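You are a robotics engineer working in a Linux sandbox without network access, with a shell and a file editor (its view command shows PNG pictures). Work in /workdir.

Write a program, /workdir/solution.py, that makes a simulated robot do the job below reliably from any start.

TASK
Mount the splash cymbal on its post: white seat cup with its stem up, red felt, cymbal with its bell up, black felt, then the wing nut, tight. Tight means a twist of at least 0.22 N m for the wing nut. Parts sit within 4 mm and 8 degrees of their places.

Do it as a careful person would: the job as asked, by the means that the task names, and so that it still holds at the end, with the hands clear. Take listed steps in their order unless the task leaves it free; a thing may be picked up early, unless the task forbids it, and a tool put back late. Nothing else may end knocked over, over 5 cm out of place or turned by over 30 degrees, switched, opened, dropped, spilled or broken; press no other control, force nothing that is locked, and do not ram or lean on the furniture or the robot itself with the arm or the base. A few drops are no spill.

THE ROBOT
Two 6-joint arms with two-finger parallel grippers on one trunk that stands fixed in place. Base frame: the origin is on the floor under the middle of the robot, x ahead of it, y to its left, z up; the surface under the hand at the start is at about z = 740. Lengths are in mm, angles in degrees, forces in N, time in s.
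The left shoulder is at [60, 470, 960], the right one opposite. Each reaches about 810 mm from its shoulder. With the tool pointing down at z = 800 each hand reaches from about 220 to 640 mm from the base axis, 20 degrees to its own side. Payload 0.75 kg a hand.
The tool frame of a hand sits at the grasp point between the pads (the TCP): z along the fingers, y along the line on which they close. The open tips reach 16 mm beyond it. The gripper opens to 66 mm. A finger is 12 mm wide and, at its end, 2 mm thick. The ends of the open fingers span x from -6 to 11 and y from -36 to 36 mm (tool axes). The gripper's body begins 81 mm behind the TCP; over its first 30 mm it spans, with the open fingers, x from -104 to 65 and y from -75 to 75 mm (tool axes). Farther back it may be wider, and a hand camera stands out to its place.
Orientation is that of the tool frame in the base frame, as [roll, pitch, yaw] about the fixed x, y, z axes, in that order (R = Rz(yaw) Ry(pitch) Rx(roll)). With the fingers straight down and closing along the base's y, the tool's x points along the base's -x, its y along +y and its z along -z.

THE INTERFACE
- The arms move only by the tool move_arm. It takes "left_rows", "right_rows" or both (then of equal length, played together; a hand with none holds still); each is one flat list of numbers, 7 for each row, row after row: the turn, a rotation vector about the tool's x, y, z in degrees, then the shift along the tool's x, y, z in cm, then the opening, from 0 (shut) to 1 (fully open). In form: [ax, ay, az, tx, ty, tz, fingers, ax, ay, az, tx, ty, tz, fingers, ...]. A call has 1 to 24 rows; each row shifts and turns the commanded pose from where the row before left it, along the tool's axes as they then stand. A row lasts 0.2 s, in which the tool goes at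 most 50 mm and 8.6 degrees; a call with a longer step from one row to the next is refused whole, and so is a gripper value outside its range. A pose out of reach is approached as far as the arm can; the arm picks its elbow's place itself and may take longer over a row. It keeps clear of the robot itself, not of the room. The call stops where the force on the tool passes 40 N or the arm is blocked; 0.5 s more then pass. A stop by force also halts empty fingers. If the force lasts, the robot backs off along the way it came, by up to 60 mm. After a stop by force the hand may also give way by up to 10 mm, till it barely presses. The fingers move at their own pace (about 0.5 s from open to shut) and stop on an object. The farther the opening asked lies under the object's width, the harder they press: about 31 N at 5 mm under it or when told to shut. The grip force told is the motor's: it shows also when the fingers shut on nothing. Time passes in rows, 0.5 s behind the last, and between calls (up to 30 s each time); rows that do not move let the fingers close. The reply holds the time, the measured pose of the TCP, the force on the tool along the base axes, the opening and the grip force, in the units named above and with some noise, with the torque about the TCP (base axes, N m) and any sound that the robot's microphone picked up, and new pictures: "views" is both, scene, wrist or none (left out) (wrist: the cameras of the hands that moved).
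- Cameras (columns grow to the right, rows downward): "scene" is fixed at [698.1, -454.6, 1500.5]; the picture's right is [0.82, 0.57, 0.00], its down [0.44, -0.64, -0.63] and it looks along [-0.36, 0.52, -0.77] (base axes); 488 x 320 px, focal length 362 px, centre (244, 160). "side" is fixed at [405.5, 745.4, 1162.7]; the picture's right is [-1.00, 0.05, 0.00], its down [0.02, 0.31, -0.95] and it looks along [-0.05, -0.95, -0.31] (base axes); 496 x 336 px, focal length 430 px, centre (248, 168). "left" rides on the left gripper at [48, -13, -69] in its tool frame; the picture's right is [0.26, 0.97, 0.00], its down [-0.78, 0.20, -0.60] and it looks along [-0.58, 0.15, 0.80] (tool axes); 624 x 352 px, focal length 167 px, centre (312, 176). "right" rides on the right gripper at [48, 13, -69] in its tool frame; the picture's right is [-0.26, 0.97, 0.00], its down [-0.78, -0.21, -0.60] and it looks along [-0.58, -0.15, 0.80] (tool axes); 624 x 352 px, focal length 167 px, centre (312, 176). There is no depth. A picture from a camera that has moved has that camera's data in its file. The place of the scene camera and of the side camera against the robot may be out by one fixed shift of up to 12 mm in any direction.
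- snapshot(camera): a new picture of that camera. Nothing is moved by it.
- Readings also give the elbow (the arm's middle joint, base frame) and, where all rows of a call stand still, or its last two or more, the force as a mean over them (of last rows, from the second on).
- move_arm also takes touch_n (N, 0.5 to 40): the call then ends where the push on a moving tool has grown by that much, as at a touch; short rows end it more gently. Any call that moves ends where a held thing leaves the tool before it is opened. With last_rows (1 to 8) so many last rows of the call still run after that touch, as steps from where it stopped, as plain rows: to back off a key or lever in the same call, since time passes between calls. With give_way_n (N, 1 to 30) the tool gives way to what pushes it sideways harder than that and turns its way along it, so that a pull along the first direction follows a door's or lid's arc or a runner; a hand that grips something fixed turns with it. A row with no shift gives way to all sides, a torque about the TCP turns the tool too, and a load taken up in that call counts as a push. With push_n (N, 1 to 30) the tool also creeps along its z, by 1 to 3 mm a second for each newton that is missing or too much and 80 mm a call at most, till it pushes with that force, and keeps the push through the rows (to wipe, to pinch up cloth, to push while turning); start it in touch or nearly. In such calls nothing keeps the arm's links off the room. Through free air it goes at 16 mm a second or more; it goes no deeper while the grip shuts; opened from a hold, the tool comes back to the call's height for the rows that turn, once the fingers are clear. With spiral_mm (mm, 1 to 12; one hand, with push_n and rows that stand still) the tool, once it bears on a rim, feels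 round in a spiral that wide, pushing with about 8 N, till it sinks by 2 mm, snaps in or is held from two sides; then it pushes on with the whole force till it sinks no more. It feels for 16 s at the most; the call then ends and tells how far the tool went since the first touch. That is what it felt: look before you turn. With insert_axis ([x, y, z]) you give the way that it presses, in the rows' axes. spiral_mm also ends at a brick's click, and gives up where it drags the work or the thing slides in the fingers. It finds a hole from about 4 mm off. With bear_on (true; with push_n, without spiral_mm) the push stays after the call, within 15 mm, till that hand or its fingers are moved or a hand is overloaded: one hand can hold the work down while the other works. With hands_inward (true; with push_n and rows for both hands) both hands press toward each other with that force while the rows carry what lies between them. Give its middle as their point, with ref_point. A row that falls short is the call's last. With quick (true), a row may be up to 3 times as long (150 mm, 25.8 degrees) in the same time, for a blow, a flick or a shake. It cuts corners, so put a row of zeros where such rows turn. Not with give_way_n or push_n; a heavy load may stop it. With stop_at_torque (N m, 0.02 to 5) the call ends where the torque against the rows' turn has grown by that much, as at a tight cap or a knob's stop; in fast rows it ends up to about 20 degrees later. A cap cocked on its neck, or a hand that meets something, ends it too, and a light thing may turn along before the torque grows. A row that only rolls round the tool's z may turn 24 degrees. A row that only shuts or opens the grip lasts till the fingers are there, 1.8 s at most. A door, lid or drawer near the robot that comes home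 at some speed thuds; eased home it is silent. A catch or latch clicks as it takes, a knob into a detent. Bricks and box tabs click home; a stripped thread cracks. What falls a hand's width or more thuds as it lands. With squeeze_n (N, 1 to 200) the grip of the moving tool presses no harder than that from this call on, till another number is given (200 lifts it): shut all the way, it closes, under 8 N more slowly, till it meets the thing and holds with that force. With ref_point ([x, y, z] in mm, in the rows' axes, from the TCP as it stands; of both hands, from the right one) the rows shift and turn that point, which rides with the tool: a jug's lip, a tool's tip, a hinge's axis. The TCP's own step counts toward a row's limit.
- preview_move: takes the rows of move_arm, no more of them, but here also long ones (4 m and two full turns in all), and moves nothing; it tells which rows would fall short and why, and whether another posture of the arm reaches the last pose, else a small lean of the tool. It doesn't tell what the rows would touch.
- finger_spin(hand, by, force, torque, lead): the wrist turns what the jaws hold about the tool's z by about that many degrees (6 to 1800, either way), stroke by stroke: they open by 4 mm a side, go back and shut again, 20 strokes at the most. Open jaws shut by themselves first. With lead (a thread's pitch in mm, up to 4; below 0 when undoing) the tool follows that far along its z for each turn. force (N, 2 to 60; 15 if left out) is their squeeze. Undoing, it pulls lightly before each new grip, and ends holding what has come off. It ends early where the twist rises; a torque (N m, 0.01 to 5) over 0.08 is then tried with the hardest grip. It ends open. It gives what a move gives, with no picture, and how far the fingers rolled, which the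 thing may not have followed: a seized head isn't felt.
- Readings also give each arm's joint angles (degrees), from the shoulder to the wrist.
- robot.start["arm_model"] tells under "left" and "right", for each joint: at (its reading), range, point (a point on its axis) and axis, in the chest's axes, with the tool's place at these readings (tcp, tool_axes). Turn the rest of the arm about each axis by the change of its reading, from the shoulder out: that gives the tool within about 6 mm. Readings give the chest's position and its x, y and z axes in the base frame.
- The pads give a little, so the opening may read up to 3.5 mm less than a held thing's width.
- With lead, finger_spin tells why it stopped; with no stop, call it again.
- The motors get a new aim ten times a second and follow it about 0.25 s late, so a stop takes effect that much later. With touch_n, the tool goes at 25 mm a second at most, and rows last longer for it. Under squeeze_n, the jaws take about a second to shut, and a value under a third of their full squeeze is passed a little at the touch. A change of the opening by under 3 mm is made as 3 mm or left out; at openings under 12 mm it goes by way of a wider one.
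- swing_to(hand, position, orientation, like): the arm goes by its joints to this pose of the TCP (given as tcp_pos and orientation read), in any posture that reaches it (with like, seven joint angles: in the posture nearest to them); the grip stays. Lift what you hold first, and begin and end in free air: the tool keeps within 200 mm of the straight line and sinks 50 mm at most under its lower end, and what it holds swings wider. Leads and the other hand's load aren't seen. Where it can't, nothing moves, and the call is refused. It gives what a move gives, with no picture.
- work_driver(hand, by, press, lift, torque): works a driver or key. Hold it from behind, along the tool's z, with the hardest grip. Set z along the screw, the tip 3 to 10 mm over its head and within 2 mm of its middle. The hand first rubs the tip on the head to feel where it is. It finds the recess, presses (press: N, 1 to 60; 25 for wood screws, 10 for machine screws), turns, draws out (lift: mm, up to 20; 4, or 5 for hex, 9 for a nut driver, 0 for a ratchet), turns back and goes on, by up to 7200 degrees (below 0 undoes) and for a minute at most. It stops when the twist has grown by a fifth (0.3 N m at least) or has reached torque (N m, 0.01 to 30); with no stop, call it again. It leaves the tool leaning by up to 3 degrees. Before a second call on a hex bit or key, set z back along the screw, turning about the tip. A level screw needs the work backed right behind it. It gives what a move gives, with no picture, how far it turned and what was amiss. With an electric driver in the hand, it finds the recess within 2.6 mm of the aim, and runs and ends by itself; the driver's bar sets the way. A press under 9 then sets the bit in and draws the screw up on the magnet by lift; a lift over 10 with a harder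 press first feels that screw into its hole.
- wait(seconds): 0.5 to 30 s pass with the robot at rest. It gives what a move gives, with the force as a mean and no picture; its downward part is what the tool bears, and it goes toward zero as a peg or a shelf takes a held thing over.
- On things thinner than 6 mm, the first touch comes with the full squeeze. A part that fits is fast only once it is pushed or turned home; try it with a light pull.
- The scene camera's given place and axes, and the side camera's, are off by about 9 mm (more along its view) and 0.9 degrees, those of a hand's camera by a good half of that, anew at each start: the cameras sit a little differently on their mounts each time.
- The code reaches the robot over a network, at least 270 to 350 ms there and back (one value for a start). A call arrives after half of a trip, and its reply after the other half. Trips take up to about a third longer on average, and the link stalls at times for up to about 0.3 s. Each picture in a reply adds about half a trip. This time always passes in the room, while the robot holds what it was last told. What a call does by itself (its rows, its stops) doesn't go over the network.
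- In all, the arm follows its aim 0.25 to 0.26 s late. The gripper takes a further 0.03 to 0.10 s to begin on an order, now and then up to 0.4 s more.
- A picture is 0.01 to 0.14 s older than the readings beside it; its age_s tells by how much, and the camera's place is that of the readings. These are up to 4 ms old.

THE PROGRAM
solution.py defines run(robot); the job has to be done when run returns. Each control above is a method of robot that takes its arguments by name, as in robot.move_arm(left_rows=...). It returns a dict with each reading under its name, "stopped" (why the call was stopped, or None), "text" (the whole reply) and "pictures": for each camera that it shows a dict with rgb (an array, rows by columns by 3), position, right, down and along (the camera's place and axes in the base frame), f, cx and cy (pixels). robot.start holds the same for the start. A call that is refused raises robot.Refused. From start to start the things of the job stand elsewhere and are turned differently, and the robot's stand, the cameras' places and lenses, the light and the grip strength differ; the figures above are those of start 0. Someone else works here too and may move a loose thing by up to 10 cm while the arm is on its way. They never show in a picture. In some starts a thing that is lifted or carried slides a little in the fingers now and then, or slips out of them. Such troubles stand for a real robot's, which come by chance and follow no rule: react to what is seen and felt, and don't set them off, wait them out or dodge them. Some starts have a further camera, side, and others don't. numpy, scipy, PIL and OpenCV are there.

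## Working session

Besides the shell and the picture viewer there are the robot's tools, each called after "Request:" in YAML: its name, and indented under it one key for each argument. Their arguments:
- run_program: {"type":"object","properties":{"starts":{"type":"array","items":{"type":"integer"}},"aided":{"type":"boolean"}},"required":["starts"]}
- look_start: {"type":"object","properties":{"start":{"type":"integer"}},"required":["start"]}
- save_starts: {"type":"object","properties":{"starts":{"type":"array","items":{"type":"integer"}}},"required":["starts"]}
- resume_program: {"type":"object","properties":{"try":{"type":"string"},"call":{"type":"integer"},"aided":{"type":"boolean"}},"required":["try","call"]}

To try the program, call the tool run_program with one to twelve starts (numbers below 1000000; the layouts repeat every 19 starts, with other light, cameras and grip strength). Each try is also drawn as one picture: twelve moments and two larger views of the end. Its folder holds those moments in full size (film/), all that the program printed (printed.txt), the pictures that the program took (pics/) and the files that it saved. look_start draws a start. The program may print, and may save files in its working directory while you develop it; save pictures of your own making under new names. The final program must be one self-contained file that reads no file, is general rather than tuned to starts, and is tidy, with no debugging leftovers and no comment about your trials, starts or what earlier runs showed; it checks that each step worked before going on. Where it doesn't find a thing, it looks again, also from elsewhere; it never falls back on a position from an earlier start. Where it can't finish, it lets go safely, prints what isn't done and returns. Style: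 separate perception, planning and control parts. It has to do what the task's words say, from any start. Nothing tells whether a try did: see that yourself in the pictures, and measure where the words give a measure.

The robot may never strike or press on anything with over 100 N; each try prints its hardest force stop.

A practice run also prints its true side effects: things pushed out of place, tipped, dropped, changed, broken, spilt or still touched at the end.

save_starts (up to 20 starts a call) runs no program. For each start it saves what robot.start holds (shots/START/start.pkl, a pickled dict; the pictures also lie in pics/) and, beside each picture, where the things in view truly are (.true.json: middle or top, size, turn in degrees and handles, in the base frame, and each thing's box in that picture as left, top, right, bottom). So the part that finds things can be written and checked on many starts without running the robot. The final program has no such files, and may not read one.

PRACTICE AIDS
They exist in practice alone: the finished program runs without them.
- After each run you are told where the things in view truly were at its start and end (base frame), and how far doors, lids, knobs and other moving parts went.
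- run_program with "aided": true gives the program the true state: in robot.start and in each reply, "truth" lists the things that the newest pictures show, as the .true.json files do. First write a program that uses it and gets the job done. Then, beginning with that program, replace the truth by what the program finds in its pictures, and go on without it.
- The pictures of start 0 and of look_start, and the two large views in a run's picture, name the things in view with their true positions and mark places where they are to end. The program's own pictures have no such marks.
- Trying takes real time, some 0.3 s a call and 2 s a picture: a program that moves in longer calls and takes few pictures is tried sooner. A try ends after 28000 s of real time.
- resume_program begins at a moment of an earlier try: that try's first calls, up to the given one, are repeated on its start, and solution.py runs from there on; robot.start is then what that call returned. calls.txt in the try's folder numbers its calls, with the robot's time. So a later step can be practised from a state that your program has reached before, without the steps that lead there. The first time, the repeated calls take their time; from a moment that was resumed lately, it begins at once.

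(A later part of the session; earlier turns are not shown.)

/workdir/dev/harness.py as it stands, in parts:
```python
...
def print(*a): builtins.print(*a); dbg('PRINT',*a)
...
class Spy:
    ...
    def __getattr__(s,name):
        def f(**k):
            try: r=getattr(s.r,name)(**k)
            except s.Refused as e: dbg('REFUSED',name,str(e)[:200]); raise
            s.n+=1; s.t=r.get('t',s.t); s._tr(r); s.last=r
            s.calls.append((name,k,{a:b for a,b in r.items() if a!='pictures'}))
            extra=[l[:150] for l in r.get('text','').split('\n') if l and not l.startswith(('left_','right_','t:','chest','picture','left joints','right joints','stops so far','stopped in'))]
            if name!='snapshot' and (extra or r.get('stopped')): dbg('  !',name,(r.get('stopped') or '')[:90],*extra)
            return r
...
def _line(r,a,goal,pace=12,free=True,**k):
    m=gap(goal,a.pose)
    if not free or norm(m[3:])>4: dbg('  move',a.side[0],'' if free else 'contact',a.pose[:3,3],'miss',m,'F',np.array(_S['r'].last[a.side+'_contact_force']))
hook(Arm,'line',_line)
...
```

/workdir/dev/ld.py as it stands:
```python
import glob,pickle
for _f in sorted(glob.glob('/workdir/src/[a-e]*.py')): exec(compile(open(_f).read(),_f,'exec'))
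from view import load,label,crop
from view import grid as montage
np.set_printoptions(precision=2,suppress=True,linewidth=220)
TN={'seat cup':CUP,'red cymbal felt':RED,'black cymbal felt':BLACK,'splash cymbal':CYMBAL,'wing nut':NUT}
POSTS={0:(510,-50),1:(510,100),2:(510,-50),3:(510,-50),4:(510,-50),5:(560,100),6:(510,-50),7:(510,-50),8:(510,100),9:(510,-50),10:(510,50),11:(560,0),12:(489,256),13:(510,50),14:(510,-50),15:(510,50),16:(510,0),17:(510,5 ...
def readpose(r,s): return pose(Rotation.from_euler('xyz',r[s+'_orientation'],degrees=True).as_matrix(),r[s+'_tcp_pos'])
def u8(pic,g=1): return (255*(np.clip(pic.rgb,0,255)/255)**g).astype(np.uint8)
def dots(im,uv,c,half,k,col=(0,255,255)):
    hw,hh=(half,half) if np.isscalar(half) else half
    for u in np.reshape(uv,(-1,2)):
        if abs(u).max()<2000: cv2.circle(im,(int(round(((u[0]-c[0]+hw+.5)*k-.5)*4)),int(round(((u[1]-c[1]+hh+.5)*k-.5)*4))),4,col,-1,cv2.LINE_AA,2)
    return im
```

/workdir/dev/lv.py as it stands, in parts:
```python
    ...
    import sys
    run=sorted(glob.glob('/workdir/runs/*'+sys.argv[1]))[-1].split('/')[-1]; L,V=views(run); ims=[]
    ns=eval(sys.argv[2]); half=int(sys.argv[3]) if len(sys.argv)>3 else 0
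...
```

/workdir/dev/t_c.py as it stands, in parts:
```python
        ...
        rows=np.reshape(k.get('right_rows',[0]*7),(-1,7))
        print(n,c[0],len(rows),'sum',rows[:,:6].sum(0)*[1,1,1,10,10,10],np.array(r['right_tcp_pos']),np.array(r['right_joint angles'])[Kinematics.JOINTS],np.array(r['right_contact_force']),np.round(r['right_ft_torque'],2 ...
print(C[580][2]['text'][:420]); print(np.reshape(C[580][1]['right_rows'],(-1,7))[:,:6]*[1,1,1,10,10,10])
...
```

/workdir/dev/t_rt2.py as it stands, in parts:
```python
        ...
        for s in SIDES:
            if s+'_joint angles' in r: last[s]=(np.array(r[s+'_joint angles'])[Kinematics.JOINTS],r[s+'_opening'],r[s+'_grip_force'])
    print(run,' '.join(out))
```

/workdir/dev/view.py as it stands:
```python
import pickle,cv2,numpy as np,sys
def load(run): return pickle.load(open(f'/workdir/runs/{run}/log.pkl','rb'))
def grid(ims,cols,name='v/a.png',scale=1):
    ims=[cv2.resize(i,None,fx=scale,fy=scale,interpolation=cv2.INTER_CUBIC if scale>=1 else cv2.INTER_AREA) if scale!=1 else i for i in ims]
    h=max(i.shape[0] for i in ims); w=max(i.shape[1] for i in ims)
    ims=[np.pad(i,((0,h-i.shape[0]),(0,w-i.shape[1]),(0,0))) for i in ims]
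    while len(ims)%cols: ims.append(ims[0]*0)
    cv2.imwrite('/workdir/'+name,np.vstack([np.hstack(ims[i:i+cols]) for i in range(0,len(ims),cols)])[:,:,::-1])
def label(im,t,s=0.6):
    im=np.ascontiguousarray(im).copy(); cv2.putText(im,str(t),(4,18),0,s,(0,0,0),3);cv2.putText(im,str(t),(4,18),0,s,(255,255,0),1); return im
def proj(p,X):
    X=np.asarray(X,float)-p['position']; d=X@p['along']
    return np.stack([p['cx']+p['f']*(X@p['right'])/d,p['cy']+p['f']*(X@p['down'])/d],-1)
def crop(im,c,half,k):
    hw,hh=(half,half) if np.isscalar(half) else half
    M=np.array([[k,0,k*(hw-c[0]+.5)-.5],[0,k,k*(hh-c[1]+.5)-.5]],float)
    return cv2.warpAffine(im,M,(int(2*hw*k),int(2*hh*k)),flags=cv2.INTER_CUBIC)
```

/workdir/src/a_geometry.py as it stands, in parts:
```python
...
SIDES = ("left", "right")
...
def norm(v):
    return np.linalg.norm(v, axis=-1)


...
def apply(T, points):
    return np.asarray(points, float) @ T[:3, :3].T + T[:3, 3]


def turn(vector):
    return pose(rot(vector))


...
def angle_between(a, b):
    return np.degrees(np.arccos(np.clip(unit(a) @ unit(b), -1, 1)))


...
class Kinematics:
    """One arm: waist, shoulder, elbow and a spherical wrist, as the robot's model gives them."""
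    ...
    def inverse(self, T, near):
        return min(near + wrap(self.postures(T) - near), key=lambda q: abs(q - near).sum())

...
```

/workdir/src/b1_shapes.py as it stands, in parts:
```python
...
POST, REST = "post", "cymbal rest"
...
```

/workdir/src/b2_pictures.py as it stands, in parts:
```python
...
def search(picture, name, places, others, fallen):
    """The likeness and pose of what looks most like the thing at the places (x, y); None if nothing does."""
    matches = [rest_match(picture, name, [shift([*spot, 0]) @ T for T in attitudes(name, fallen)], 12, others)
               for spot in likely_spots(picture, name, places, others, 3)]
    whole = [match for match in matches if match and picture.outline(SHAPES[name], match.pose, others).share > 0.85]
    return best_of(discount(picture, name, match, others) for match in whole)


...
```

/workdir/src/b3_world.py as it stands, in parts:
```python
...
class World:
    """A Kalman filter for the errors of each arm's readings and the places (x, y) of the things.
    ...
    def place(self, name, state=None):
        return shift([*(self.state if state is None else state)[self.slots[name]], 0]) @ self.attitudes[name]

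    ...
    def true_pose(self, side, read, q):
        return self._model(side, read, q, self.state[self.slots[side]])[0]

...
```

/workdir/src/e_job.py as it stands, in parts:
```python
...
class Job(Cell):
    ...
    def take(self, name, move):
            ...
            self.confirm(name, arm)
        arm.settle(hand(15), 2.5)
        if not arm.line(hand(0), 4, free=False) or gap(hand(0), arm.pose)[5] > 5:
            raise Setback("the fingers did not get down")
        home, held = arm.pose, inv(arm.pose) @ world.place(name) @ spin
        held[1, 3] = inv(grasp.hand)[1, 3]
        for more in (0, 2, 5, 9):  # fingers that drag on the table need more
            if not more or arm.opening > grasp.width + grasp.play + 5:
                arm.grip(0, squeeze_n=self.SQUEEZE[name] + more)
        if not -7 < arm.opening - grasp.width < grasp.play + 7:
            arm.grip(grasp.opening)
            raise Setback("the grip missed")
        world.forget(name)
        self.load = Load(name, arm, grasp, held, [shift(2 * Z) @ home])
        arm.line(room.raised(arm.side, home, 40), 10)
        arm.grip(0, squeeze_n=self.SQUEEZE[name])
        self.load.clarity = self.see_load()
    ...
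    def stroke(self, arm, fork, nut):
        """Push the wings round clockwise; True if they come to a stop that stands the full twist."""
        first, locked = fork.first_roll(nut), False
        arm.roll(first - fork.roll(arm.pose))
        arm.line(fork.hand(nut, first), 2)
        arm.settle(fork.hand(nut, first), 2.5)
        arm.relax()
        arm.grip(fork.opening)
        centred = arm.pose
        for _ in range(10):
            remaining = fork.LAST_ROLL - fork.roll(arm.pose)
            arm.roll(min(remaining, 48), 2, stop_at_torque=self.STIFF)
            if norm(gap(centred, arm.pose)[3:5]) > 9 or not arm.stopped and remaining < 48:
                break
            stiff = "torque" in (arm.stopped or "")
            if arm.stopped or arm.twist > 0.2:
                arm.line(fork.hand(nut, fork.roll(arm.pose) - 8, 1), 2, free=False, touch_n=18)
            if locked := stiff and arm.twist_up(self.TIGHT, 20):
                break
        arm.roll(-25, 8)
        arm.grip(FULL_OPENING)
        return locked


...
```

```bash
cd /workdir/dev && cat > t_calls.py <<'E'
from ld import *
import sys
run=sorted(glob.glob('/workdir/runs/*'+sys.argv[1]))[-1].split('/')[-1]; L=load(run); a,b=int(sys.argv[2]),int(sys.argv[3]); s=sys.argv[4]
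np.set_printoptions(precision=1)
off=int(sys.argv[5]) if len(sys.argv)>5 else 0
for i,(name,k,r) in enumerate(L['calls'],1+off):
    if a<=i<=b and name!='snapshot':
        rows=np.reshape(k.get(s+'_rows',[0]*7),(-1,7)); opt={x:y for x,y in k.items() if x in('touch_n','stop_at_torque','squeeze_n','push_n')}
        t={x['name']:x for x in r.get('truth',[])}.get('wing nut')
        print(i,name[:5],len(rows),'rz%.0f'%rows[:,2].sum(),(rows[:,3:6].sum(0)*10),'f%.0f'%(66*rows[-1,6]),opt or '','|',np.array(r[s+'_tcp_pos']),'q6 %.0f'%r[s+'_joint angles'][-1],'op',r[s+'_opening'],'g',r[s+'_grip_force'],'F',np.array(r[s+'_contact_force']).round(),'tz',r[s+'_ft_torque'][2],(r.get('stopped') or '')[:300].replace('stopped in ','').replace('; the commanded pose is now the measured one',''))
E
python t_calls.py 068_start123 455 480 right; python t_calls.py 068_start118 429 441 right;  python t_calls.py 068_start144 356 365 right
```

```text
456 move_ 10 rz-191 [0. 0. 0.] f66  | [509.3 -50.6 872.7] q6 -57 op 66.0 g 0.1 F [-4. -3. -1.] tz -0.02 
457 move_ 5 rz-0 [ 1.6 -3.5 -9.3] f66  | [509.3 -52.2 865.2] q6 -58 op 66.0 g 0.1 F [6. 6. 0.] tz -0.01 
458 swing 1 rz0 [0 0 0] f0  | [509.  -52.3 865.5] q6 -58 op 66.0 g 0.1 F [-4. -3. -1.] tz -0.01 
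459 move_ 1 rz0 [0. 0. 0.] f26  | [509.3 -52.3 867.6] q6 -58 op 26.4 g 0.9 F [-1.  0. -0.] tz 0.0 
460 move_ 24 rz48 [0. 0. 0.] f26 {'stop_at_torque': 0.5} | [510.9 -51.8 869.6] q6 -10 op 26.4 g 0.4 F [6. 5. 3.] tz 0.04 
461 move_ 24 rz48 [0. 0. 0.] f26 {'stop_at_torque': 0.5} | [511.9 -53.5 871.7] q6 17 op 26.2 g 0.1 F [-3. -3. -1.] tz -0.01 row 16 (right hand): the torque grew by the amount asked
462 move_ 13 rz-8 [-1.   3.5 -5.3] f26 {'touch_n': 18} | [509.  -52.4 862.9] q6 9 op 26.2 g 0.1 F [ 6.  6. -1.] tz -0.02 
463 move_ 1 rz2 [0. 0. 0.] f26  | [508.7 -52.6 862.5] q6 10 op 26.2 g 0.0 F [-0. -1. -2.] tz 0.0 
464 move_ 1 rz2 [0. 0. 0.] f26  | [509.1 -52.1 863.1] q6 12 op 26.2 g 0.0 F [4. 3. 0.] tz -0.03 
465 move_ 1 rz2 [0. 0. 0.] f26  | [509.2 -52.2 863.4] q6 14 op 26.2 g 0.5 F [ 1.  1. -3.] tz 0.02 
466 move_ 1 rz2 [0. 0. 0.] f26  | [509.8 -52.5 863.9] q6 16 op 26.4 g 0.5 F [ 7.  7. -0.] tz 0.02 
467 move_ 1 rz2 [0. 0. 0.] f26  | [510.2 -52.9 864.2] q6 18 op 26.4 g 0.1 F [ 2.  0. -3.] tz 0.04 
468 move_ 1 rz2 [0. 0. 0.] f26  | [510.7 -53.4 864.6] q6 20 op 26.4 g 0.8 F [ 5.  1. -1.] tz 0.07 
469 move_ 1 rz2 [0. 0. 0.] f26  | [511.2 -53.8 864.9] q6 22 op 26.4 g 1.0 F [ 5.  2. -2.] tz 0.03 
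470 move_ 1 rz2 [0. 0. 0.] f26  | [511.4 -54.4 864.8] q6 24 op 26.4 g 0.7 F [8. 5. 1.] tz 0.04 
471 move_ 1 rz2 [0. 0. 0.] f26  | [511.4 -54.8 866. ] q6 26 op 26.4 g 1.6 F [4. 2. 0.] tz 0.14 
472 move_ 1 rz2 [0. 0. 0.] f26  | [511.4 -54.7 866.3] q6 27 op 26.8 g 3.6 F [-1. -2. -0.] tz 0.26 
473 move_ 24 rz48 [0. 0. 0.] f26 {'stop_at_torque': 0.5} | [510.7 -55.  867.3] q6 35 op 26.4 g 1.7 F [-3. -3.  1.] tz 0.04 row 4 (right hand): the held thing left the tool
474 move_ 13 rz-8 [ 3.9  3.1 12.5] f26 {'touch_n': 18} | [511.5 -54.  867.1] q6 27 op 26.4 g 1.8 F [-10. -11.   4.] tz -0.04 
475 move_ 24 rz48 [0. 0. 0.] f26 {'stop_at_torque': 0.5} | [513.  -49.2 876.3] q6 60 op 25.1 g 0.0 F [-1. -0.  1.] tz -0.03 row 19 (right hand): the force on the tool passed its limit at 238 N (the readings are from after the stop)
476 move_ 13 rz-8 [  4.9 -12.4  24.6] f26 {'touch_n': 18} | [512.8 -49.4 876.6] q6 57 op 25.7 g 0.0 F [-6. -4. -1.] tz -0.01 row 9 (right hand): the force on the tool changed by as much as was asked; the commanded pose now lies on the row's line, as far along as the tool got
477 move_ 24 rz48 [0. 0. 0.] f26 {'stop_at_torque': 0.5} | [513.8 -49.6 878.9] q6 105 op 25.7 g 0.1 F [-4. -5. -1.] tz 0.01 
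478 move_ 24 rz48 [0. 0. 0.] f26 {'stop_at_torque': 0.5} | [509.2 -41.8 878.4] q6 152 op 25.7 g 0.0 F [4. 7. 6.] tz 0.04 
479 move_ 4 rz-25 [0. 0. 0.] f26  | [511.9 -46.6 878. ] q6 128 op 25.7 g 0.0 F [2. 2. 0.] tz -0.01 
480 move_ 1 rz0 [0. 0. 0.] f66  | [514.6 -48.1 878.8] q6 128 op 65.8 g 0.1 F [3. 3. 0.] tz -0.04 
430 move_ 10 rz-189 [0. 0. 0.] f66  | [507.5 -52.1 868.9] q6 -56 op 66.0 g 0.1 F [3. 3. 1.] tz -0.01 
431 move_ 1 rz0 [ 3.6 -0.5  9.7] f66  | [509.  -52.9 867.8] q6 -56 op 66.0 g 0.0 F [-6. -5. -1.] tz 0.03 
432 swing 1 rz0 [0 0 0] f0  | [508.6 -53.9 867.8] q6 -55 op 66.0 g 0.0 F [-4. -3. -1.] tz -0.02 
433 move_ 1 rz0 [0. 0. 0.] f26  | [507.7 -52.8 867.8] q6 -55 op 26.1 g 0.1 F [3. 3. 0.] tz -0.01 
434 move_ 24 rz48 [0. 0. 0.] f26 {'stop_at_torque': 0.5} | [509.6 -53.8 868.9] q6 -8 op 26.4 g 1.5 F [-2. -3. -0.] tz 0.1 
435 move_ 24 rz48 [0. 0. 0.] f26 {'stop_at_torque': 0.5} | [508.9 -55.1 867.6] q6 40 op 27.4 g 4.4 F [-4. -5.  0.] tz 0.17 
436 move_ 24 rz48 [0. 0. 0.] f26 {'stop_at_torque': 0.5} | [508.5 -53.7 868.4] q6 76 op 26.4 g 1.2 F [-4. -3. -2.] tz 0.02 row 19 (right hand): the held thing left the tool
437 move_ 13 rz-8 [-1.5 -1.8  9.6] f26 {'touch_n': 18} | [509.7 -52.8 866.5] q6 68 op 26.1 g 0.6 F [-6. -7.  0.] tz 0.0 
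438 move_ 24 rz48 [0. 0. 0.] f26 {'stop_at_torque': 0.5} | [511.  -54.  867.6] q6 77 op 26.1 g 0.2 F [-1. -2.  1.] tz -0.02 row 7 (right hand): the force on the tool passed its limit at 58 N (the readings are from after the stop)
439 move_ 13 rz-8 [  2.7   5.4 -12.4] f26 {'touch_n': 18} | [509.6 -52.5 866.6] q6 70 op 26.4 g 1.2 F [ 3.  3. -0.] tz -0.03 
440 move_ 24 rz48 [0. 0. 0.] f26 {'stop_at_torque': 0.5} | [508.8 -53.3 866.8] q6 89 op 26.7 g 1.8 F [-4. -3.  0.] tz 0.03 row 13 (right hand): the torque grew by the amount asked
441 move_ 13 rz-8 [ -0.7  11.2 -17.6] f26 {'touch_n': 18} | [509.6 -52.2 868.8] q6 80 op 27.1 g 3.7 F [-2. -1. -2.] tz 0.03 
357 move_ 10 rz-183 [0. 0. 0.] f66  | [553.    4.6 875.4] q6 -53 op 66.0 g 0.0 F [ 2.  2. -0.] tz 0.0 
358 move_ 3 rz-0 [ 3.7  4.2 11.1] f66  | [554.    4.2 869.6] q6 -54 op 66.0 g 0.0 F [-5. -5.  0.] tz 0.01 
359 swing 1 rz0 [0 0 0] f0  | [554.2   4.7 870.5] q6 -54 op 66.0 g 0.1 F [-1. -1. -0.] tz -0.02 
360 move_ 1 rz0 [0. 0. 0.] f29  | [553.3   6.1 879.3] q6 -53 op 36.3 g 0.0 F [-6. -5. -1.] tz -0.05 row 1 (right hand): the force on the tool passed its limit at 73 N (the readings are from after the stop)
361 move_ 24 rz48 [0. 0. 0.] f29 {'stop_at_torque': 0.5} | [554.4   7.7 880.1] q6 -6 op 30.7 g 0.5 F [2. 1. 1.] tz 0.05 
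362 move_ 24 rz48 [0. 0. 0.] f29 {'stop_at_torque': 0.5} | [558.2   2.8 880.6] q6 42 op 30.7 g 0.4 F [-2. -5.  2.] tz 0.03 
363 move_ 24 rz48 [0. 0. 0.] f29 {'stop_at_torque': 0.5} | [557.4  -4.  878.2] q6 89 op 27.4 g 0.0 F [-23. -27.  14.] tz 0.32 
364 move_ 13 rz-10 [  0.1 -18.9  19.8] f29 {'touch_n': 18} | [559.   -2.4 877.9] q6 83 op 31.4 g 5.4 F [-7. -5.  6.] tz 0.12 row 12 (right hand): the force on the tool changed by as much as was asked; the commanded pose now lies on the row's line, as far along as the tool got
365 move_ 24 rz48 [0. 0. 0.] f29 {'stop_at_torque': 0.5} | [556.7  -4.4 874.5] q6 131 op 35.6 g 1.7 F [-6. -6. -2.] tz 0.05 
```

```bash
cd /workdir/dev && cat cp.py | head -20; cat > t_spk.py <<'E'
from cp import *
import sys,os,re
np.set_printoptions(precision=1)
rows_=[]
for r in sorted(glob.glob('/workdir/runs/0[56]*')):
    b=r.split('/')[-1]
    if int(b[:3])<57 or not os.path.exists(r+'/log.pkl'): continue
    try:
        L=load(b); C=L['check']
        n=max(C); c=pickle.loads(C[n])
    except Exception as e: print(b,'skip',e); continue
    if NUT not in c['world']['on_post']: continue
    W=World({s:Kinematics(c['model'][s],np.array([0,0,960.])) for s in SIDES}); vars(W).update(c['world']); W.state=L['state']
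    post=W.place(POST)[:2,3]; prev=None; nutz=None
    for i,(name,k,rep) in enumerate(L['calls']):
        t={x['name']:x for x in rep.get('truth') or []}.get('wing nut')
        if t: nutz=t['foot_top_z'][0]-740
        if name=='snapshot': continue
        s='left' if 'left_rows' in k or k.get('hand')=='left' else 'right'
        R=readpose(rep,s); q=W.kinematics[s].inverse(R,np.array(rep[s+'_joint angles'])[Kinematics.JOINTS]); T=W.true_pose(s,R,q); op=rep[s+'_opening']
        st=rep.get('stopped') or ''
        if prev is not None and name=='move_arm' and norm(prev[0][:2,3]-post)<20 and prev[0][2,3]<900 and nutz and nutz>100 and nutz<116:
            rows=np.reshape(k[s+'_rows'],(-1,7)); kind='roll' if 'stop_at_torque' in k else 'grip' if len(rows)==1 and not rows[0,:6].any() else 'line' if rows[:,3:6].any() else 'r2' if len(rows)==1 else 'back'
            m=re.search(r'row (\d+)',st); row=int(m.group(1)) if m else len(rows)
            P=prev[0]@turn(Z*rows[:row,2].sum()); o=prev[1] if kind!='grip' else min(max(op,38),prev[1])
            tips=apply(P,np.array([(x,sg*(o/2+d),16) for x in(-1.7,8) for sg in(1,-1) for d in (0,2)]))
            ctr=apply(P,Z*7)
            ev='F'+re.search(r'at (\d+) N',st).group(1) if 'limit' in st else 'T' if 'torque' in st else 'left' if 'left the' in st else 'touch' if st else ''
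            rows_.append((b,i+1,kind,ev,nutz,tips[:,2].min()-740,tips[:,2].max()-740,ctr[:2]-post,angle_between(P[:3,2],-Z),q[5],-np.array(rep[s+'_ft_torque'])@R[:3,2],o,(T[:3,3]-prev[0][:3,3])))
        prev=(T,op)
pickle.dump(rows_,open('/tmp/spk.pkl','wb'))
for x in rows_:
    if x[3].startswith('F'): print(x[0],x[1],x[2],x[3],'nut',x[4],'tips %.1f %.1f'%x[5:7],'off',x[7],'tilt %.0f q6 %.0f tw %.2f op %.0f'%x[8:12],'moved',x[12])
E
OMP_NUM_THREADS=1 python t_spk.py
```

```text
from ld import *
def world_at(run,n=None):
    L=load(run); n=n or max(L['check']); c=pickle.loads(L['check'][n])
    W=World({s:Kinematics(L['model'][s],np.array([0,0,960])) for s in SIDES}); vars(W).update(c['world'])
    H=HeightMap(); H.heights=c['heights'].astype(float); H.carve([],[])
    parked={}
    for side, mirror in zip(SIDES, (1, -1)):
        T = pose(hand_axes(0), np.multiply(Cell.PARKING, [1, mirror, 1])); parked[side] = min(W.kinematics[side].postures(T), key=lambda q: abs(q[3]))
    j=Job.__new__(Job); j.world,j.height_map,j.parked,j.reserved,j.load=W,H,parked,[],None
    return L,j
057_start75 408 roll F40 nut 104.0 tips 113.6 116.9 off [-1.6 -1. ] tilt 15 q6 7 tw -0.02 op 26 moved [-0.2 -0.3  0.2]
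060_start87 557 roll F40 nut 104.0 tips 98.6 117.1 off [-6.2  0.4] tilt 32 q6 -60 tw -0.04 op 31 moved [-0.7  0.8  0.5]
064_start89 247 roll F59 nut 106.0 tips 103.9 123.6 off [-0.7 -1.6] tilt 34 q6 65 tw 0.01 op 30 moved [-1.3 -0.1  1.3]
065_start111 581 line F78 nut 103.0 tips 104.2 116.4 off [ 0.1 -3.8] tilt 25 q6 40 tw 0.10 op 29 moved [1.7 1.8 6.8]
068_start118 438 roll F58 nut 104.0 tips 104.0 111.3 off [-0.7 -0.9] tilt 13 q6 77 tw -0.02 op 26 moved [ 1.2 -1.2  1.1]
068_start123 475 roll F238 nut 103.0 tips 108.5 115.6 off [ 1.6 -1.1] tilt 13 q6 61 tw -0.03 op 26 moved [1.  5.2 9.3]
068_start144 360 grip F73 nut 108.0 tips 104.6 126.1 off [-1.3 -0.7] tilt 33 q6 -53 tw -0.05 op 38 moved [-0.9  1.5  8.8]
```

```bash
cd /workdir/dev && python - <<'E'
import pickle,numpy as np,collections
np.set_printoptions(precision=1,suppress=True)
R=pickle.load(open('/tmp/spk.pkl','rb'))
print(len({x[0] for x in R}),'runs')
rolls=[x for x in R if x[2]=='roll']
def table(key,bins,name,rs):
    print(name)
    for a,b in zip(bins,bins[1:]):
        s=[x for x in rs if a<=key(x)<b]
        c=collections.Counter('F' if x[3].startswith('F') else ('Tspike' if x[10]<0.2 else 'T') if x[3]=='T' else x[3] for x in s)
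        print('  ',a,b,len(s),dict(c))
table(lambda x:x[4],[100,103.5,104.5,105.5,106.5,108,116],'nut z',rolls)
low=[x for x in rolls if x[4]<=105]
table(lambda x:x[5],[90,100,102,104,106,108,110,112,130],'low tip (nut low)',low)
table(lambda x:x[6]-x[4],[0,6,8,10,12,14,16,30],'high tip over nut foot (nut low)',low)
table(lambda x:x[8],[0,10,14,18,24,30,45],'tilt (nut low)',low)
table(lambda x:x[5],[90,100,102,104,106,108,110,112,130],'low tip (nut high)',[x for x in rolls if x[4]>105])
E
```

```text
43 runs
nut z
   100 103.5 149 {'': 94, 'T': 10, 'Tspike': 40, 'left': 4, 'F': 1}
   103.5 104.5 408 {'': 368, 'left': 18, 'Tspike': 18, 'F': 3, 'T': 1}
   104.5 105.5 348 {'': 338, 'left': 10}
   105.5 106.5 343 {'': 329, 'left': 13, 'F': 1}
   106.5 108 360 {'': 351, 'left': 9}
   108 116 1352 {'': 1325, 'left': 27}
low tip (nut low)
   90 100 10 {'T': 1, 'F': 1, '': 6, 'Tspike': 2}
   100 102 17 {'': 16, 'left': 1}
   102 104 49 {'': 39, 'Tspike': 9, 'T': 1}
   104 106 107 {'': 81, 'left': 8, 'Tspike': 14, 'T': 3, 'F': 1}
   106 108 149 {'': 140, 'Tspike': 5, 'left': 3, 'T': 1}
   108 110 225 {'': 203, 'left': 8, 'T': 4, 'Tspike': 9, 'F': 1}
   110 112 195 {'': 175, 'left': 8, 'Tspike': 12}
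   112 130 153 {'': 140, 'left': 4, 'Tspike': 7, 'F': 1, 'T': 1}
high tip over nut foot (nut low)
   0 6 44 {'': 42, 'Tspike': 2}
   6 8 83 {'': 73, 'Tspike': 8, 'left': 1, 'F': 1}
   8 10 143 {'': 131, 'Tspike': 7, 'left': 4, 'T': 1}
   10 12 168 {'': 151, 'T': 4, 'left': 5, 'Tspike': 8}
   12 14 158 {'': 134, 'left': 10, 'F': 3, 'Tspike': 8, 'T': 3}
   14 16 94 {'': 82, 'Tspike': 9, 'left': 2, 'T': 1}
   16 30 209 {'': 181, 'left': 10, 'Tspike': 16, 'T': 2}
tilt (nut low)
   0 10 71 {'': 61, 'Tspike': 8, 'left': 2}
   10 14 158 {'': 133, 'left': 8, 'Tspike': 13, 'T': 2, 'F': 2}
   14 18 365 {'': 327, 'left': 13, 'Tspike': 19, 'T': 5, 'F': 1}
   18 24 123 {'': 107, 'left': 7, 'Tspike': 8, 'T': 1}
   24 30 29 {'': 25, 'Tspike': 2, 'left': 1, 'T': 1}
   30 45 159 {'': 147, 'T': 2, 'F': 1, 'Tspike': 8, 'left': 1}
low tip (nut high)
   90 100 0 {}
   100 102 4 {'': 4}
   102 104 14 {'': 12, 'left': 1, 'F': 1}
   104 106 47 {'': 47}
   106 108 142 {'': 139, 'left': 3}
   108 110 236 {'': 231, 'left': 5}
   110 112 397 {'': 392, 'left': 5}
   112 130 1215 {'': 1180, 'left': 35}
```

```bash
cd /workdir && sed -n 473,477p runs/068_start123/calls.txt; python - <<'E'
import pickle
L=pickle.load(open('/workdir/runs/068_start123/log.pkl','rb'))
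for i in (473,474): print(i+1,L['calls'][i][1]['right_rows'][:7]); 
print(L['calls'][474][2]['text'][:900])
E
cat > solution.py <<'E'
import numpy as np
def run(robot):
    f=26.0/66
    import pickle
    for i in range(14):
        r=robot.move_arm(right_rows=[0,0,2,0,0,0,0.3995]*2,views='wrist',stop_at_torque=0.6)
        t={x['name']:x for x in r.get('truth') or []}
        n=t.get('wing nut',{}); b=t.get('black cymbal felt',{})
        print(i,np.round(r['right_tcp_pos'],1),r['right_joint angles'][-1],r['right_opening'],r['right_grip_force'],np.round(r['right_contact_force']),r['right_ft_torque'][2],n.get('yaw'),b.get('yaw'),b.get('centre'),(r['stopped'] or '')[22:90])
E
```

```text
473 1063.2 s move_arm
474 1066.7 s move_arm
475 1072.5 s move_arm
476 1075.5 s move_arm
477 1081.3 s move_arm
474 [0.1375286733349144, 0.377074515617851, -0.8429236894832773, 0.13296220341974277, 0.002931852471644447, 0.5901659221440696, 0.396380921993884]
475 [0.0, 0.0, 2.0, 0.0, 0.0, 0.0, 0.396380921993884]
t: 1072.5
left_tcp_pos: [316.0, 452.1, 1092.0]
left_orientation: [179.9, 0.4, -179.6]
left_contact_force: [-1.0, 0.1, 0.8]
left_ft_torque: [0.03, 0.01, 0.01]
left_opening: 66.0
left_grip_force: 0.0
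left_joint angles: [4.2, -19.3, 0.0, 103.8, -0.2, 95.2, 4.5]
left_elbow: [16.8, 473.1, 1263.0]
right_tcp_pos: [513.0, -49.2, 876.3]
right_orientation: [168.5, 7.7, 162.1]
right_contact_force: [-1.0, -0.3, 0.8]
right_ft_torque: [0.08, -0.12, -0.03]
right_opening: 25.1
right_grip_force: 0.0
right_joint angles: [43.2, 51.6, 0.0, 44.0, -1.0, 70.6, 60.5]
right_elbow: [258.0, -283.9, 1099.9]
right joints allow a turn about the tool's z of: [110.0, -230.0]
chest position: [-0.0, 0.2, 959.8]
chest axes: [[1.0, 0.0, -0.0001], [0.0, 1.0, -0.0001], [0.0001, 0.0001, 1.0]]
stops so far: 1, the hardest at 238 N
stopped in row 19 (right hand): the force on the tool passed its limit at 238 N (the readings are
```

Request:
resume_program:
  try: "068_start123"
  call: 474
  aided: true

```text
start 123: the program ran to its end; ended at 1086 s after 14 calls; force stops 0; side effects: sp nut is still touched; picture: runs/069_start123/film.png
truly, at the start (base frame, mm): seat cup middle [475.0, -286.0, 756.0], turned -122.0 degrees; red cymbal felt middle [363.0, -40.0, 746.0], turned 60.0 degrees; splash cymbal middle [436.0, 119.0, 794.0], turned -103.0 degrees; black cymbal felt middle [424.0, -46.0, 746.0], turned 175.0 degrees; wing nut middle [469.0, -144.0, 750.0], turned -148.0 degrees; cymbal rest middle [436.0, 119.0, 775.0], turned -103.0 degrees; amplifier leaflet middle [696.0, 170.0, 873.0], turned 90.0 degrees
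truly, at the end (base frame, mm): seat cup middle [511.0, -50.0, 826.0], turned -7.0 degrees; red cymbal felt middle [511.0, -50.0, 824.0], turned 104.0 degrees; splash cymbal middle [510.0, -51.0, 822.0], turned -105.0 degrees; black cymbal felt middle [510.0, -49.0, 837.0], turned -95.0 degrees; wing nut middle [510.0, -50.0, 856.0], turned -167.0 degrees; cymbal rest middle [435.0, 117.0, 775.0], turned -103.0 degrees; amplifier leaflet middle [696.0, 170.0, 873.0], turned 90.0 degrees; pickup leaflet middle [724.0, -380.0, 873.0], turned -90.0 degrees; pickup cover middle [555.0, -465.0, 748.0], turned -93.0 degrees; brass base plate middle [450.0, -465.0, 761.0], turned -90.0 degrees
0 [512.9 -51.5 867. ] 30.5 26.0 0.3 [1. 0. 1.] 0.02 -117.0 -96.0 [511.0, -49.0, 838.0] 
1 [512.9 -51.7 866.5] 34.2 26.2 0.6 [ 0. -2.  2.] 0.08 -120.0 -96.0 [511.0, -49.0, 838.0] 
2 [512.9 -52.  866.1] 38.3 26.2 1.6 [-0. -2.  2.] 0.03 -124.0 -96.0 [511.0, -49.0, 838.0] 
3 [512.9 -52.3 865.5] 42.1 26.2 1.0 [ 0. -4.  1.] 0.07 -128.0 -96.0 [511.0, -49.0, 838.0] 
4 [512.7 -52.6 863.3] 46.2 26.4 1.3 [-0. -2.  2.] 0.09 -132.0 -96.0 [511.0, -49.0, 838.0] 
5 [512.4 -52.8 863. ] 50.4 26.2 1.4 [-2. -5.  1.] 0.1 -136.0 -96.0 [511.0, -49.0, 837.0] 
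6 [512.3 -53.  862.8] 53.9 26.4 2.3 [-4. -3.  3.] 0.1 -140.0 -96.0 [511.0, -49.0, 838.0] 
7 [512.2 -53.2 862.7] 57.5 26.6 2.8 [-4. -4.  0.] 0.2 -143.0 -95.0 [511.0, -49.0, 838.0] 
8 [512.2 -53.2 862.7] 62.0 26.6 2.4 [-1. -4.  4.] 0.05 -147.0 -95.0 [511.0, -49.0, 837.0] 
9 [512.1 -53.3 862.5] 66.0 26.6 2.6 [-1. -4.  5.] 0.05 -151.0 -95.0 [511.0, -49.0, 837.0] 
10 [512.  -53.5 862.3] 70.3 26.8 2.6 [ 1. -0.  5.] 0.09 -156.0 -95.0 [511.0, -49.0, 837.0] 
11 [511.6 -53.6 861.6] 74.2 26.8 3.3 [ 1. -2.  8.] 0.07 -161.0 -95.0 [511.0, -49.0, 838.0] 
12 [512.5 -55.1 866. ] 76.0 26.0 0.5 [-4. -3. -2.] -0.01 -167.0 -95.0 [510.0, -49.0, 837.0] t hand): the held thing left the tool; the commanded pose is now the
13 [512.2 -54.8 866.2] 78.9 26.4 2.3 [-4. -4. -0.] 0.09 -167.0 -95.0 [510.0, -49.0, 837.0]
```

```bash
cd /workdir && ls runs/069_start123/pics | tail -8; python - <<'E'
import cv2,glob,numpy as np
fs=sorted(glob.glob('/workdir/runs/069_start123/pics/*right.png'))
ims=[cv2.resize(cv2.imread(f)[70:200,250:400],None,fx=4,fy=4,interpolation=cv2.INTER_CUBIC) for f in (fs[-7],fs[-3],fs[-2])]
cv2.imwrite('/workdir/v/a.png',np.hstack(ims))
E
```

```text
542_right.json
542_right.png
543_right.json
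543_right.png
544_right.json
544_right.png
545_right.json
545_right.png
```

View /workdir/v/a.png

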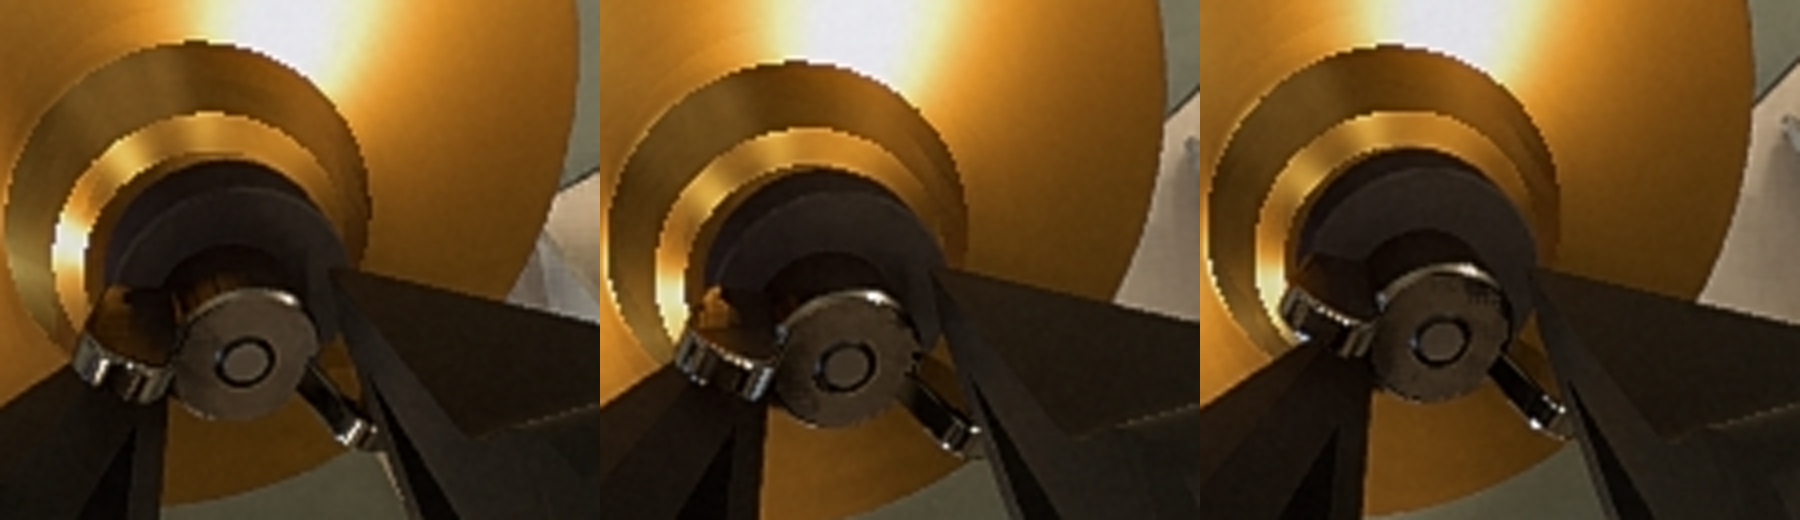

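```bash
cd /workdir && ls src_old dev; grep -n -i -E "finger_spin|wing tips|across" src_old/* dev/*.py | cut -c1-170 | head -12; grep -l finger_spin runs/*/calls.txt | head; sed -n '/^def hand_axes/,/^def /p;/^def hand_at/,/^def /p' src/*.py; sed -n '/    def cost/,/^    def posture/p' src/c_planning.py
```

```text
dev:
bad0.pkl
bad1.pkl
body.py
cal1.py
cal2.py
cal3.py
cov.py
cp.py
e1.py
e10.py
e11.py
e12.py
e13.py
e14.py
e15.py
e2.py
e3.py
e4.py
e5.py
e6.py
e7.py
e8.py
e9.py
f1.py
f2.py
fing.py
fit.py
fr.py
fr2.py
harness.py
harness_old.py
iso.py
j1.py
j2.py
ld.py
lib.py
lv.py
m1.py
m2.py
m3.py
maps.py
mv0.txt
mv1.txt
n1.py
n2.py
off.py
pl.py
pl2.py
pl3.py
prim.py
pv.py
r1.py
sg.py
sg2.py
sub.py
sw.py
t1.py
t2.py
t3.py
t4.py
t5.py
t6.py
t7.py
t_b.py
t_c.py
t_calls.py
t_conf.py
t_h.py
t_hi.py
t_hm.py
t_inv.py
t_lost.py
t_mc.py
t_mv.py
t_mv2.py
t_mv3.py
t_pl.py
t_ref.py
t_rt.py
t_rt2.py
t_spk.py
t_sw.py
t_tip.py
t_w.py
t_w2.py
view.py
x1.py
x_cup.py
x_drop.py
x_end.py
x_fb.py
x_fric.py
x_lock.py
x_own.py
x_re.py
x_slip.py

src_old:
a_geometry.py
b_perception.py
d_control.py
src_old/b_perception.py:52:        across = np.c_[-normals[:, 1], normals[:, 0]][:, None]
src_old/b_perception.py:53:        colours = sum(sample(self.rgb, line + k * across, cv2.INTER_CUBIC) for k in (-0.7, 0, 0.7)) / 3
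def hand_axes(heading, tilt=0.0, roll=0.0):
    """Fingers down, then raised by tilt toward heading, then rolled about themselves."""
    return rot(Z * heading) @ rot(-Y * tilt) @ np.diag([-1.0, 1.0, -1.0]) @ rot(Z * roll)


def hand_at(point, R, on_tool):
def hand_at(point, R, on_tool):
    """The hand's pose with axes R that brings a point of the tool to the given point."""
    return pose(R, point - R @ on_tool)


class Kinematics:
    """One arm: waist, shoulder, elbow and a spherical wrist, as the robot's model gives them."""

    JOINTS = [0, 1, 3, 4, 5, 6]

    def __init__(self, model, chest):
        pick = lambda key: np.array(model[key], float)[self.JOINTS]
        self.at, self.range = pick("at"), pick("range")
        self.points, self.axes = pick("point") + chest, unit(pick("axis"))
        R = Rotation.from_matrix(np.transpose(model["tool_axes"])).as_matrix()
        self.tool = pose(R, np.add(model["tcp"], chest))
        self.shoulder, elbow, wrist = self.points[[1, 2, 4]]
        self.upper, self.fore = norm(elbow - self.shoulder), norm(wrist - elbow)
        self.wrist_in_tool = apply(inv(self.tool), wrist)
        pitch = np.cross(Z, wrist - self.shoulder)
        self.signs = np.sign((self.axes * [Z, pitch, pitch, wrist - elbow, pitch, R[:, 2]]).sum(1))
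        self.zero = self.at - self.signs * self._angles(self.tool, np.sign(self.at[4]))

    def chain(self, q):
        """The tool's pose, and a point and the direction of each joint's axis."""
        T, points, axes = np.eye(4), [], []
        for point, axis, angle in zip(self.points, self.axes, q - self.at):
            points.append(apply(T, point))
            axes.append(T[:3, :3] @ axis)
            T = T @ turn_about(point, axis * angle)
        return T @ self.tool, np.array(points), np.array(axes)

    def forward(self, q):
        return self.chain(q)[0]

    def gravity(self, q):
        """The torques of the arm's weight about shoulder, elbow, forearm and wrist, in N m."""
        tool, points, axes = self.chain(q)
        centres = [points[1:3].mean(0), 0.7 * points[2] + 0.3 * points[4], 0.3 * points[2] + 0.7 * points[4],
                   apply(tool, [-8, 0, -110])]
        arms = ((centres - points[1:5, None]) * np.cross(axes[1:5], Z)[:, None]).sum(2)
        return np.triu(arms) @ [8, 4, 4, 8] / 1000

    def _wrist(self, T):
        return T[..., :3, :3] @ self.wrist_in_tool + T[..., :3, 3] - self.shoulder

    def slack(self, T):
        """How much farther the wrist could go from the shoulder."""
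        return self.upper + self.fore - norm(self._wrist(T))

    def _angles(self, T, bend):
        w = self._wrist(T)
        a, b, d = self.upper, self.fore, np.minimum(norm(w), self.upper + self.fore)
        heading, rise = np.arctan2(w[..., 1], w[..., 0]), np.arctan2(w[..., 2], norm(w[..., :2]))
        upper = rise + np.arccos(np.clip((a * a + d * d - b * b) / (2 * a * d), -1, 1))
        fore = rise - np.arccos(np.clip((b * b + d * d - a * a) / (2 * b * d), -1, 1))
        along = np.stack([np.cos(heading) * np.cos(fore), np.sin(heading) * np.cos(fore), np.sin(fore)], -1)
        across = unit(np.cross(Z, w))
        M = np.stack([along, across, np.cross(along, across)], -2) @ T[..., :3, :3]
        roll = np.arctan2(bend * M[..., 1, 2], -bend * M[..., 2, 2])
        pitch = bend * np.arccos(np.clip(M[..., 0, 2], -1, 1))
        spin = np.arctan2(bend * M[..., 0, 1], -bend * M[..., 0, 0])
        return np.degrees(np.stack([heading, -upper, upper - fore, roll, pitch, spin], -1))

    def postures(self, T):
        """The joint angles for poses T with the wrist bent either way; they may exceed the joints' range."""
        return wrap(self.zero + self.signs * np.stack([self._angles(T, 1), self._angles(T, -1)]))

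    def inverse(self, T, near):
        return min(near + wrap(self.postures(T) - near), key=lambda q: abs(q - near).sum())

    def reach(self, point, near):
        """The joint angles that bring the tool to the point with the wrist's joints left as they are."""
        q = near.copy()
        for _ in range(6):
            tool, points, axes = self.chain(q)
            jacobian = np.radians(np.cross(axes[:3], tool[:3, 3] - points[:3])).T
            q[:3] += np.clip(np.linalg.lstsq(jacobian, point - tool[:3, 3])[0], -15, 15)
        return q

    def leeway(self, q, joints=slice(None)):
        """How far the joints are from their ends."""
        return np.minimum(q - self.range[:, 0], self.range[:, 1] - q)[..., joints].min(-1)


# ======================================================================================
# Perception: the shapes of the things
# ======================================================================================

POST, REST = "post", "cymbal rest"
PARTS = CUP, RED, CYMBAL, BLACK, NUT = "seat cup", "red felt", "cymbal", "black felt", "wing nut"
FELTS = (RED, BLACK)
FELT_WIDTH = 37.4
ROD_TOP = 118.0
HOLE = Z * 19.5
# Heights of the undersides over the table: of the cymbal on its rest, and of the parts on the post.
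ON_REST = 44.0
SEATS = {CUP: 70.0, RED: 77.6, CYMBAL: 71.8, BLACK: 92.0, NUT: 103.5}


class Shape:
    """A thing of convex pieces, with its origin in the middle of its underside and z along its hole.

    The outlines of the pieces and the closed lines show as edges; plain pieces only hide things.
    cue names the colour that sets the thing off from the table; without one, edges alone count.
    """

    def __init__(self, cue, pieces, lines=(), plain=()):
        self.cue, self.pieces, self.lines = cue, pieces, list(lines)
        self.solids = [np.unique(ConvexHull(piece).equations.round(3), axis=0) for piece in (*pieces, *plain)]
        self.columns = [(norm(piece[:, :2]).max(), piece[:, 2].max()) for piece in (*pieces, *plain)]
        self.corners = np.vstack([*pieces, *plain])
        self.radius, self.height = np.max(self.columns, axis=0)
        self.middle = Z * np.vstack(pieces)[:, 2].max() / 2

    def blocks(self, starts, ends):
        """Which of the straight ways from starts to ends pass through the thing."""
        blocked = np.zeros(len(starts), bool)
        for planes in self.solids:
            a, b = (points @ planes[:, :3].T + planes[:, 3] + 0.15 for points in (starts, ends))
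            cut = a / np.where(a == b, 1e-9, a - b)
            enter = np.where(a > 0, np.where(b < 0, cut, 2), 0).max(1)
            blocked |= enter < np.where((a <= 0) & (b > 0), cut, 1).min(1)
        return blocked

    def contains(self, points):
        return np.any([(points @ planes[:, :3].T + planes[:, 3] < 0.4).all(1) for planes in self.solids], axis=0)

    def outline(self, eye, up):
        """The edge points seen from the eye, their tangents, and which of them bound the thing.

        Chrome mirrors the table in its sides, so only the edges of its upper faces count.
        """
        sight = unit(self.middle - eye)
        right = unit(np.cross(sight, Z + 0.01 * X))
        loops = []
        for piece in self.pieces:
            seen = (piece - eye) @ np.c_[right, np.cross(sight, right), sight]
            flat = (500 * seen[:, :2] / np.maximum(seen[:, 2:], 1)).astype(np.float32)
            loops.append(piece[cv2.convexHull(flat, clockwise=True, returnPoints=False)[:, 0]])
        edges = [along_loop(loop, 1.6 + self.radius / 40) for loop in loops + self.lines]
        points, tangents = (np.vstack(part) for part in zip(*edges))
        outer = np.arange(len(points)) < sum(len(edge[0]) for edge in edges[:len(loops)])
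        visible = ~self.blocks(points, eye[None])
        if self.cue == "chrome":
            visible &= ~self.contains(points + 3 * up)
        bounding = outer & ~self.blocks(points, 2 * points - eye)
        return points[visible], tangents[visible], bounding[visible]

    def resting(self, tip, roll=0):
        """The thing's pose when it is rolled about its hole and tipped about x, with its middle over the origin."""
        R = rot(X * tip) @ rot(Z * roll)
        return pose(R, np.r_[-(R @ self.middle)[:2], -(self.corners @ R[2]).min()])


def lathe(*profile):
    def cost(self, side, paths, opening):
        cost = self.strain(side, paths).min(0)
        possible = cost < HOPELESS
        cost[possible] += self.crowding(side, paths[possible], opening).max(-1)
        return np.where(possible, cost, 100 * HOPELESS)

    def posture(self, side, path):
```

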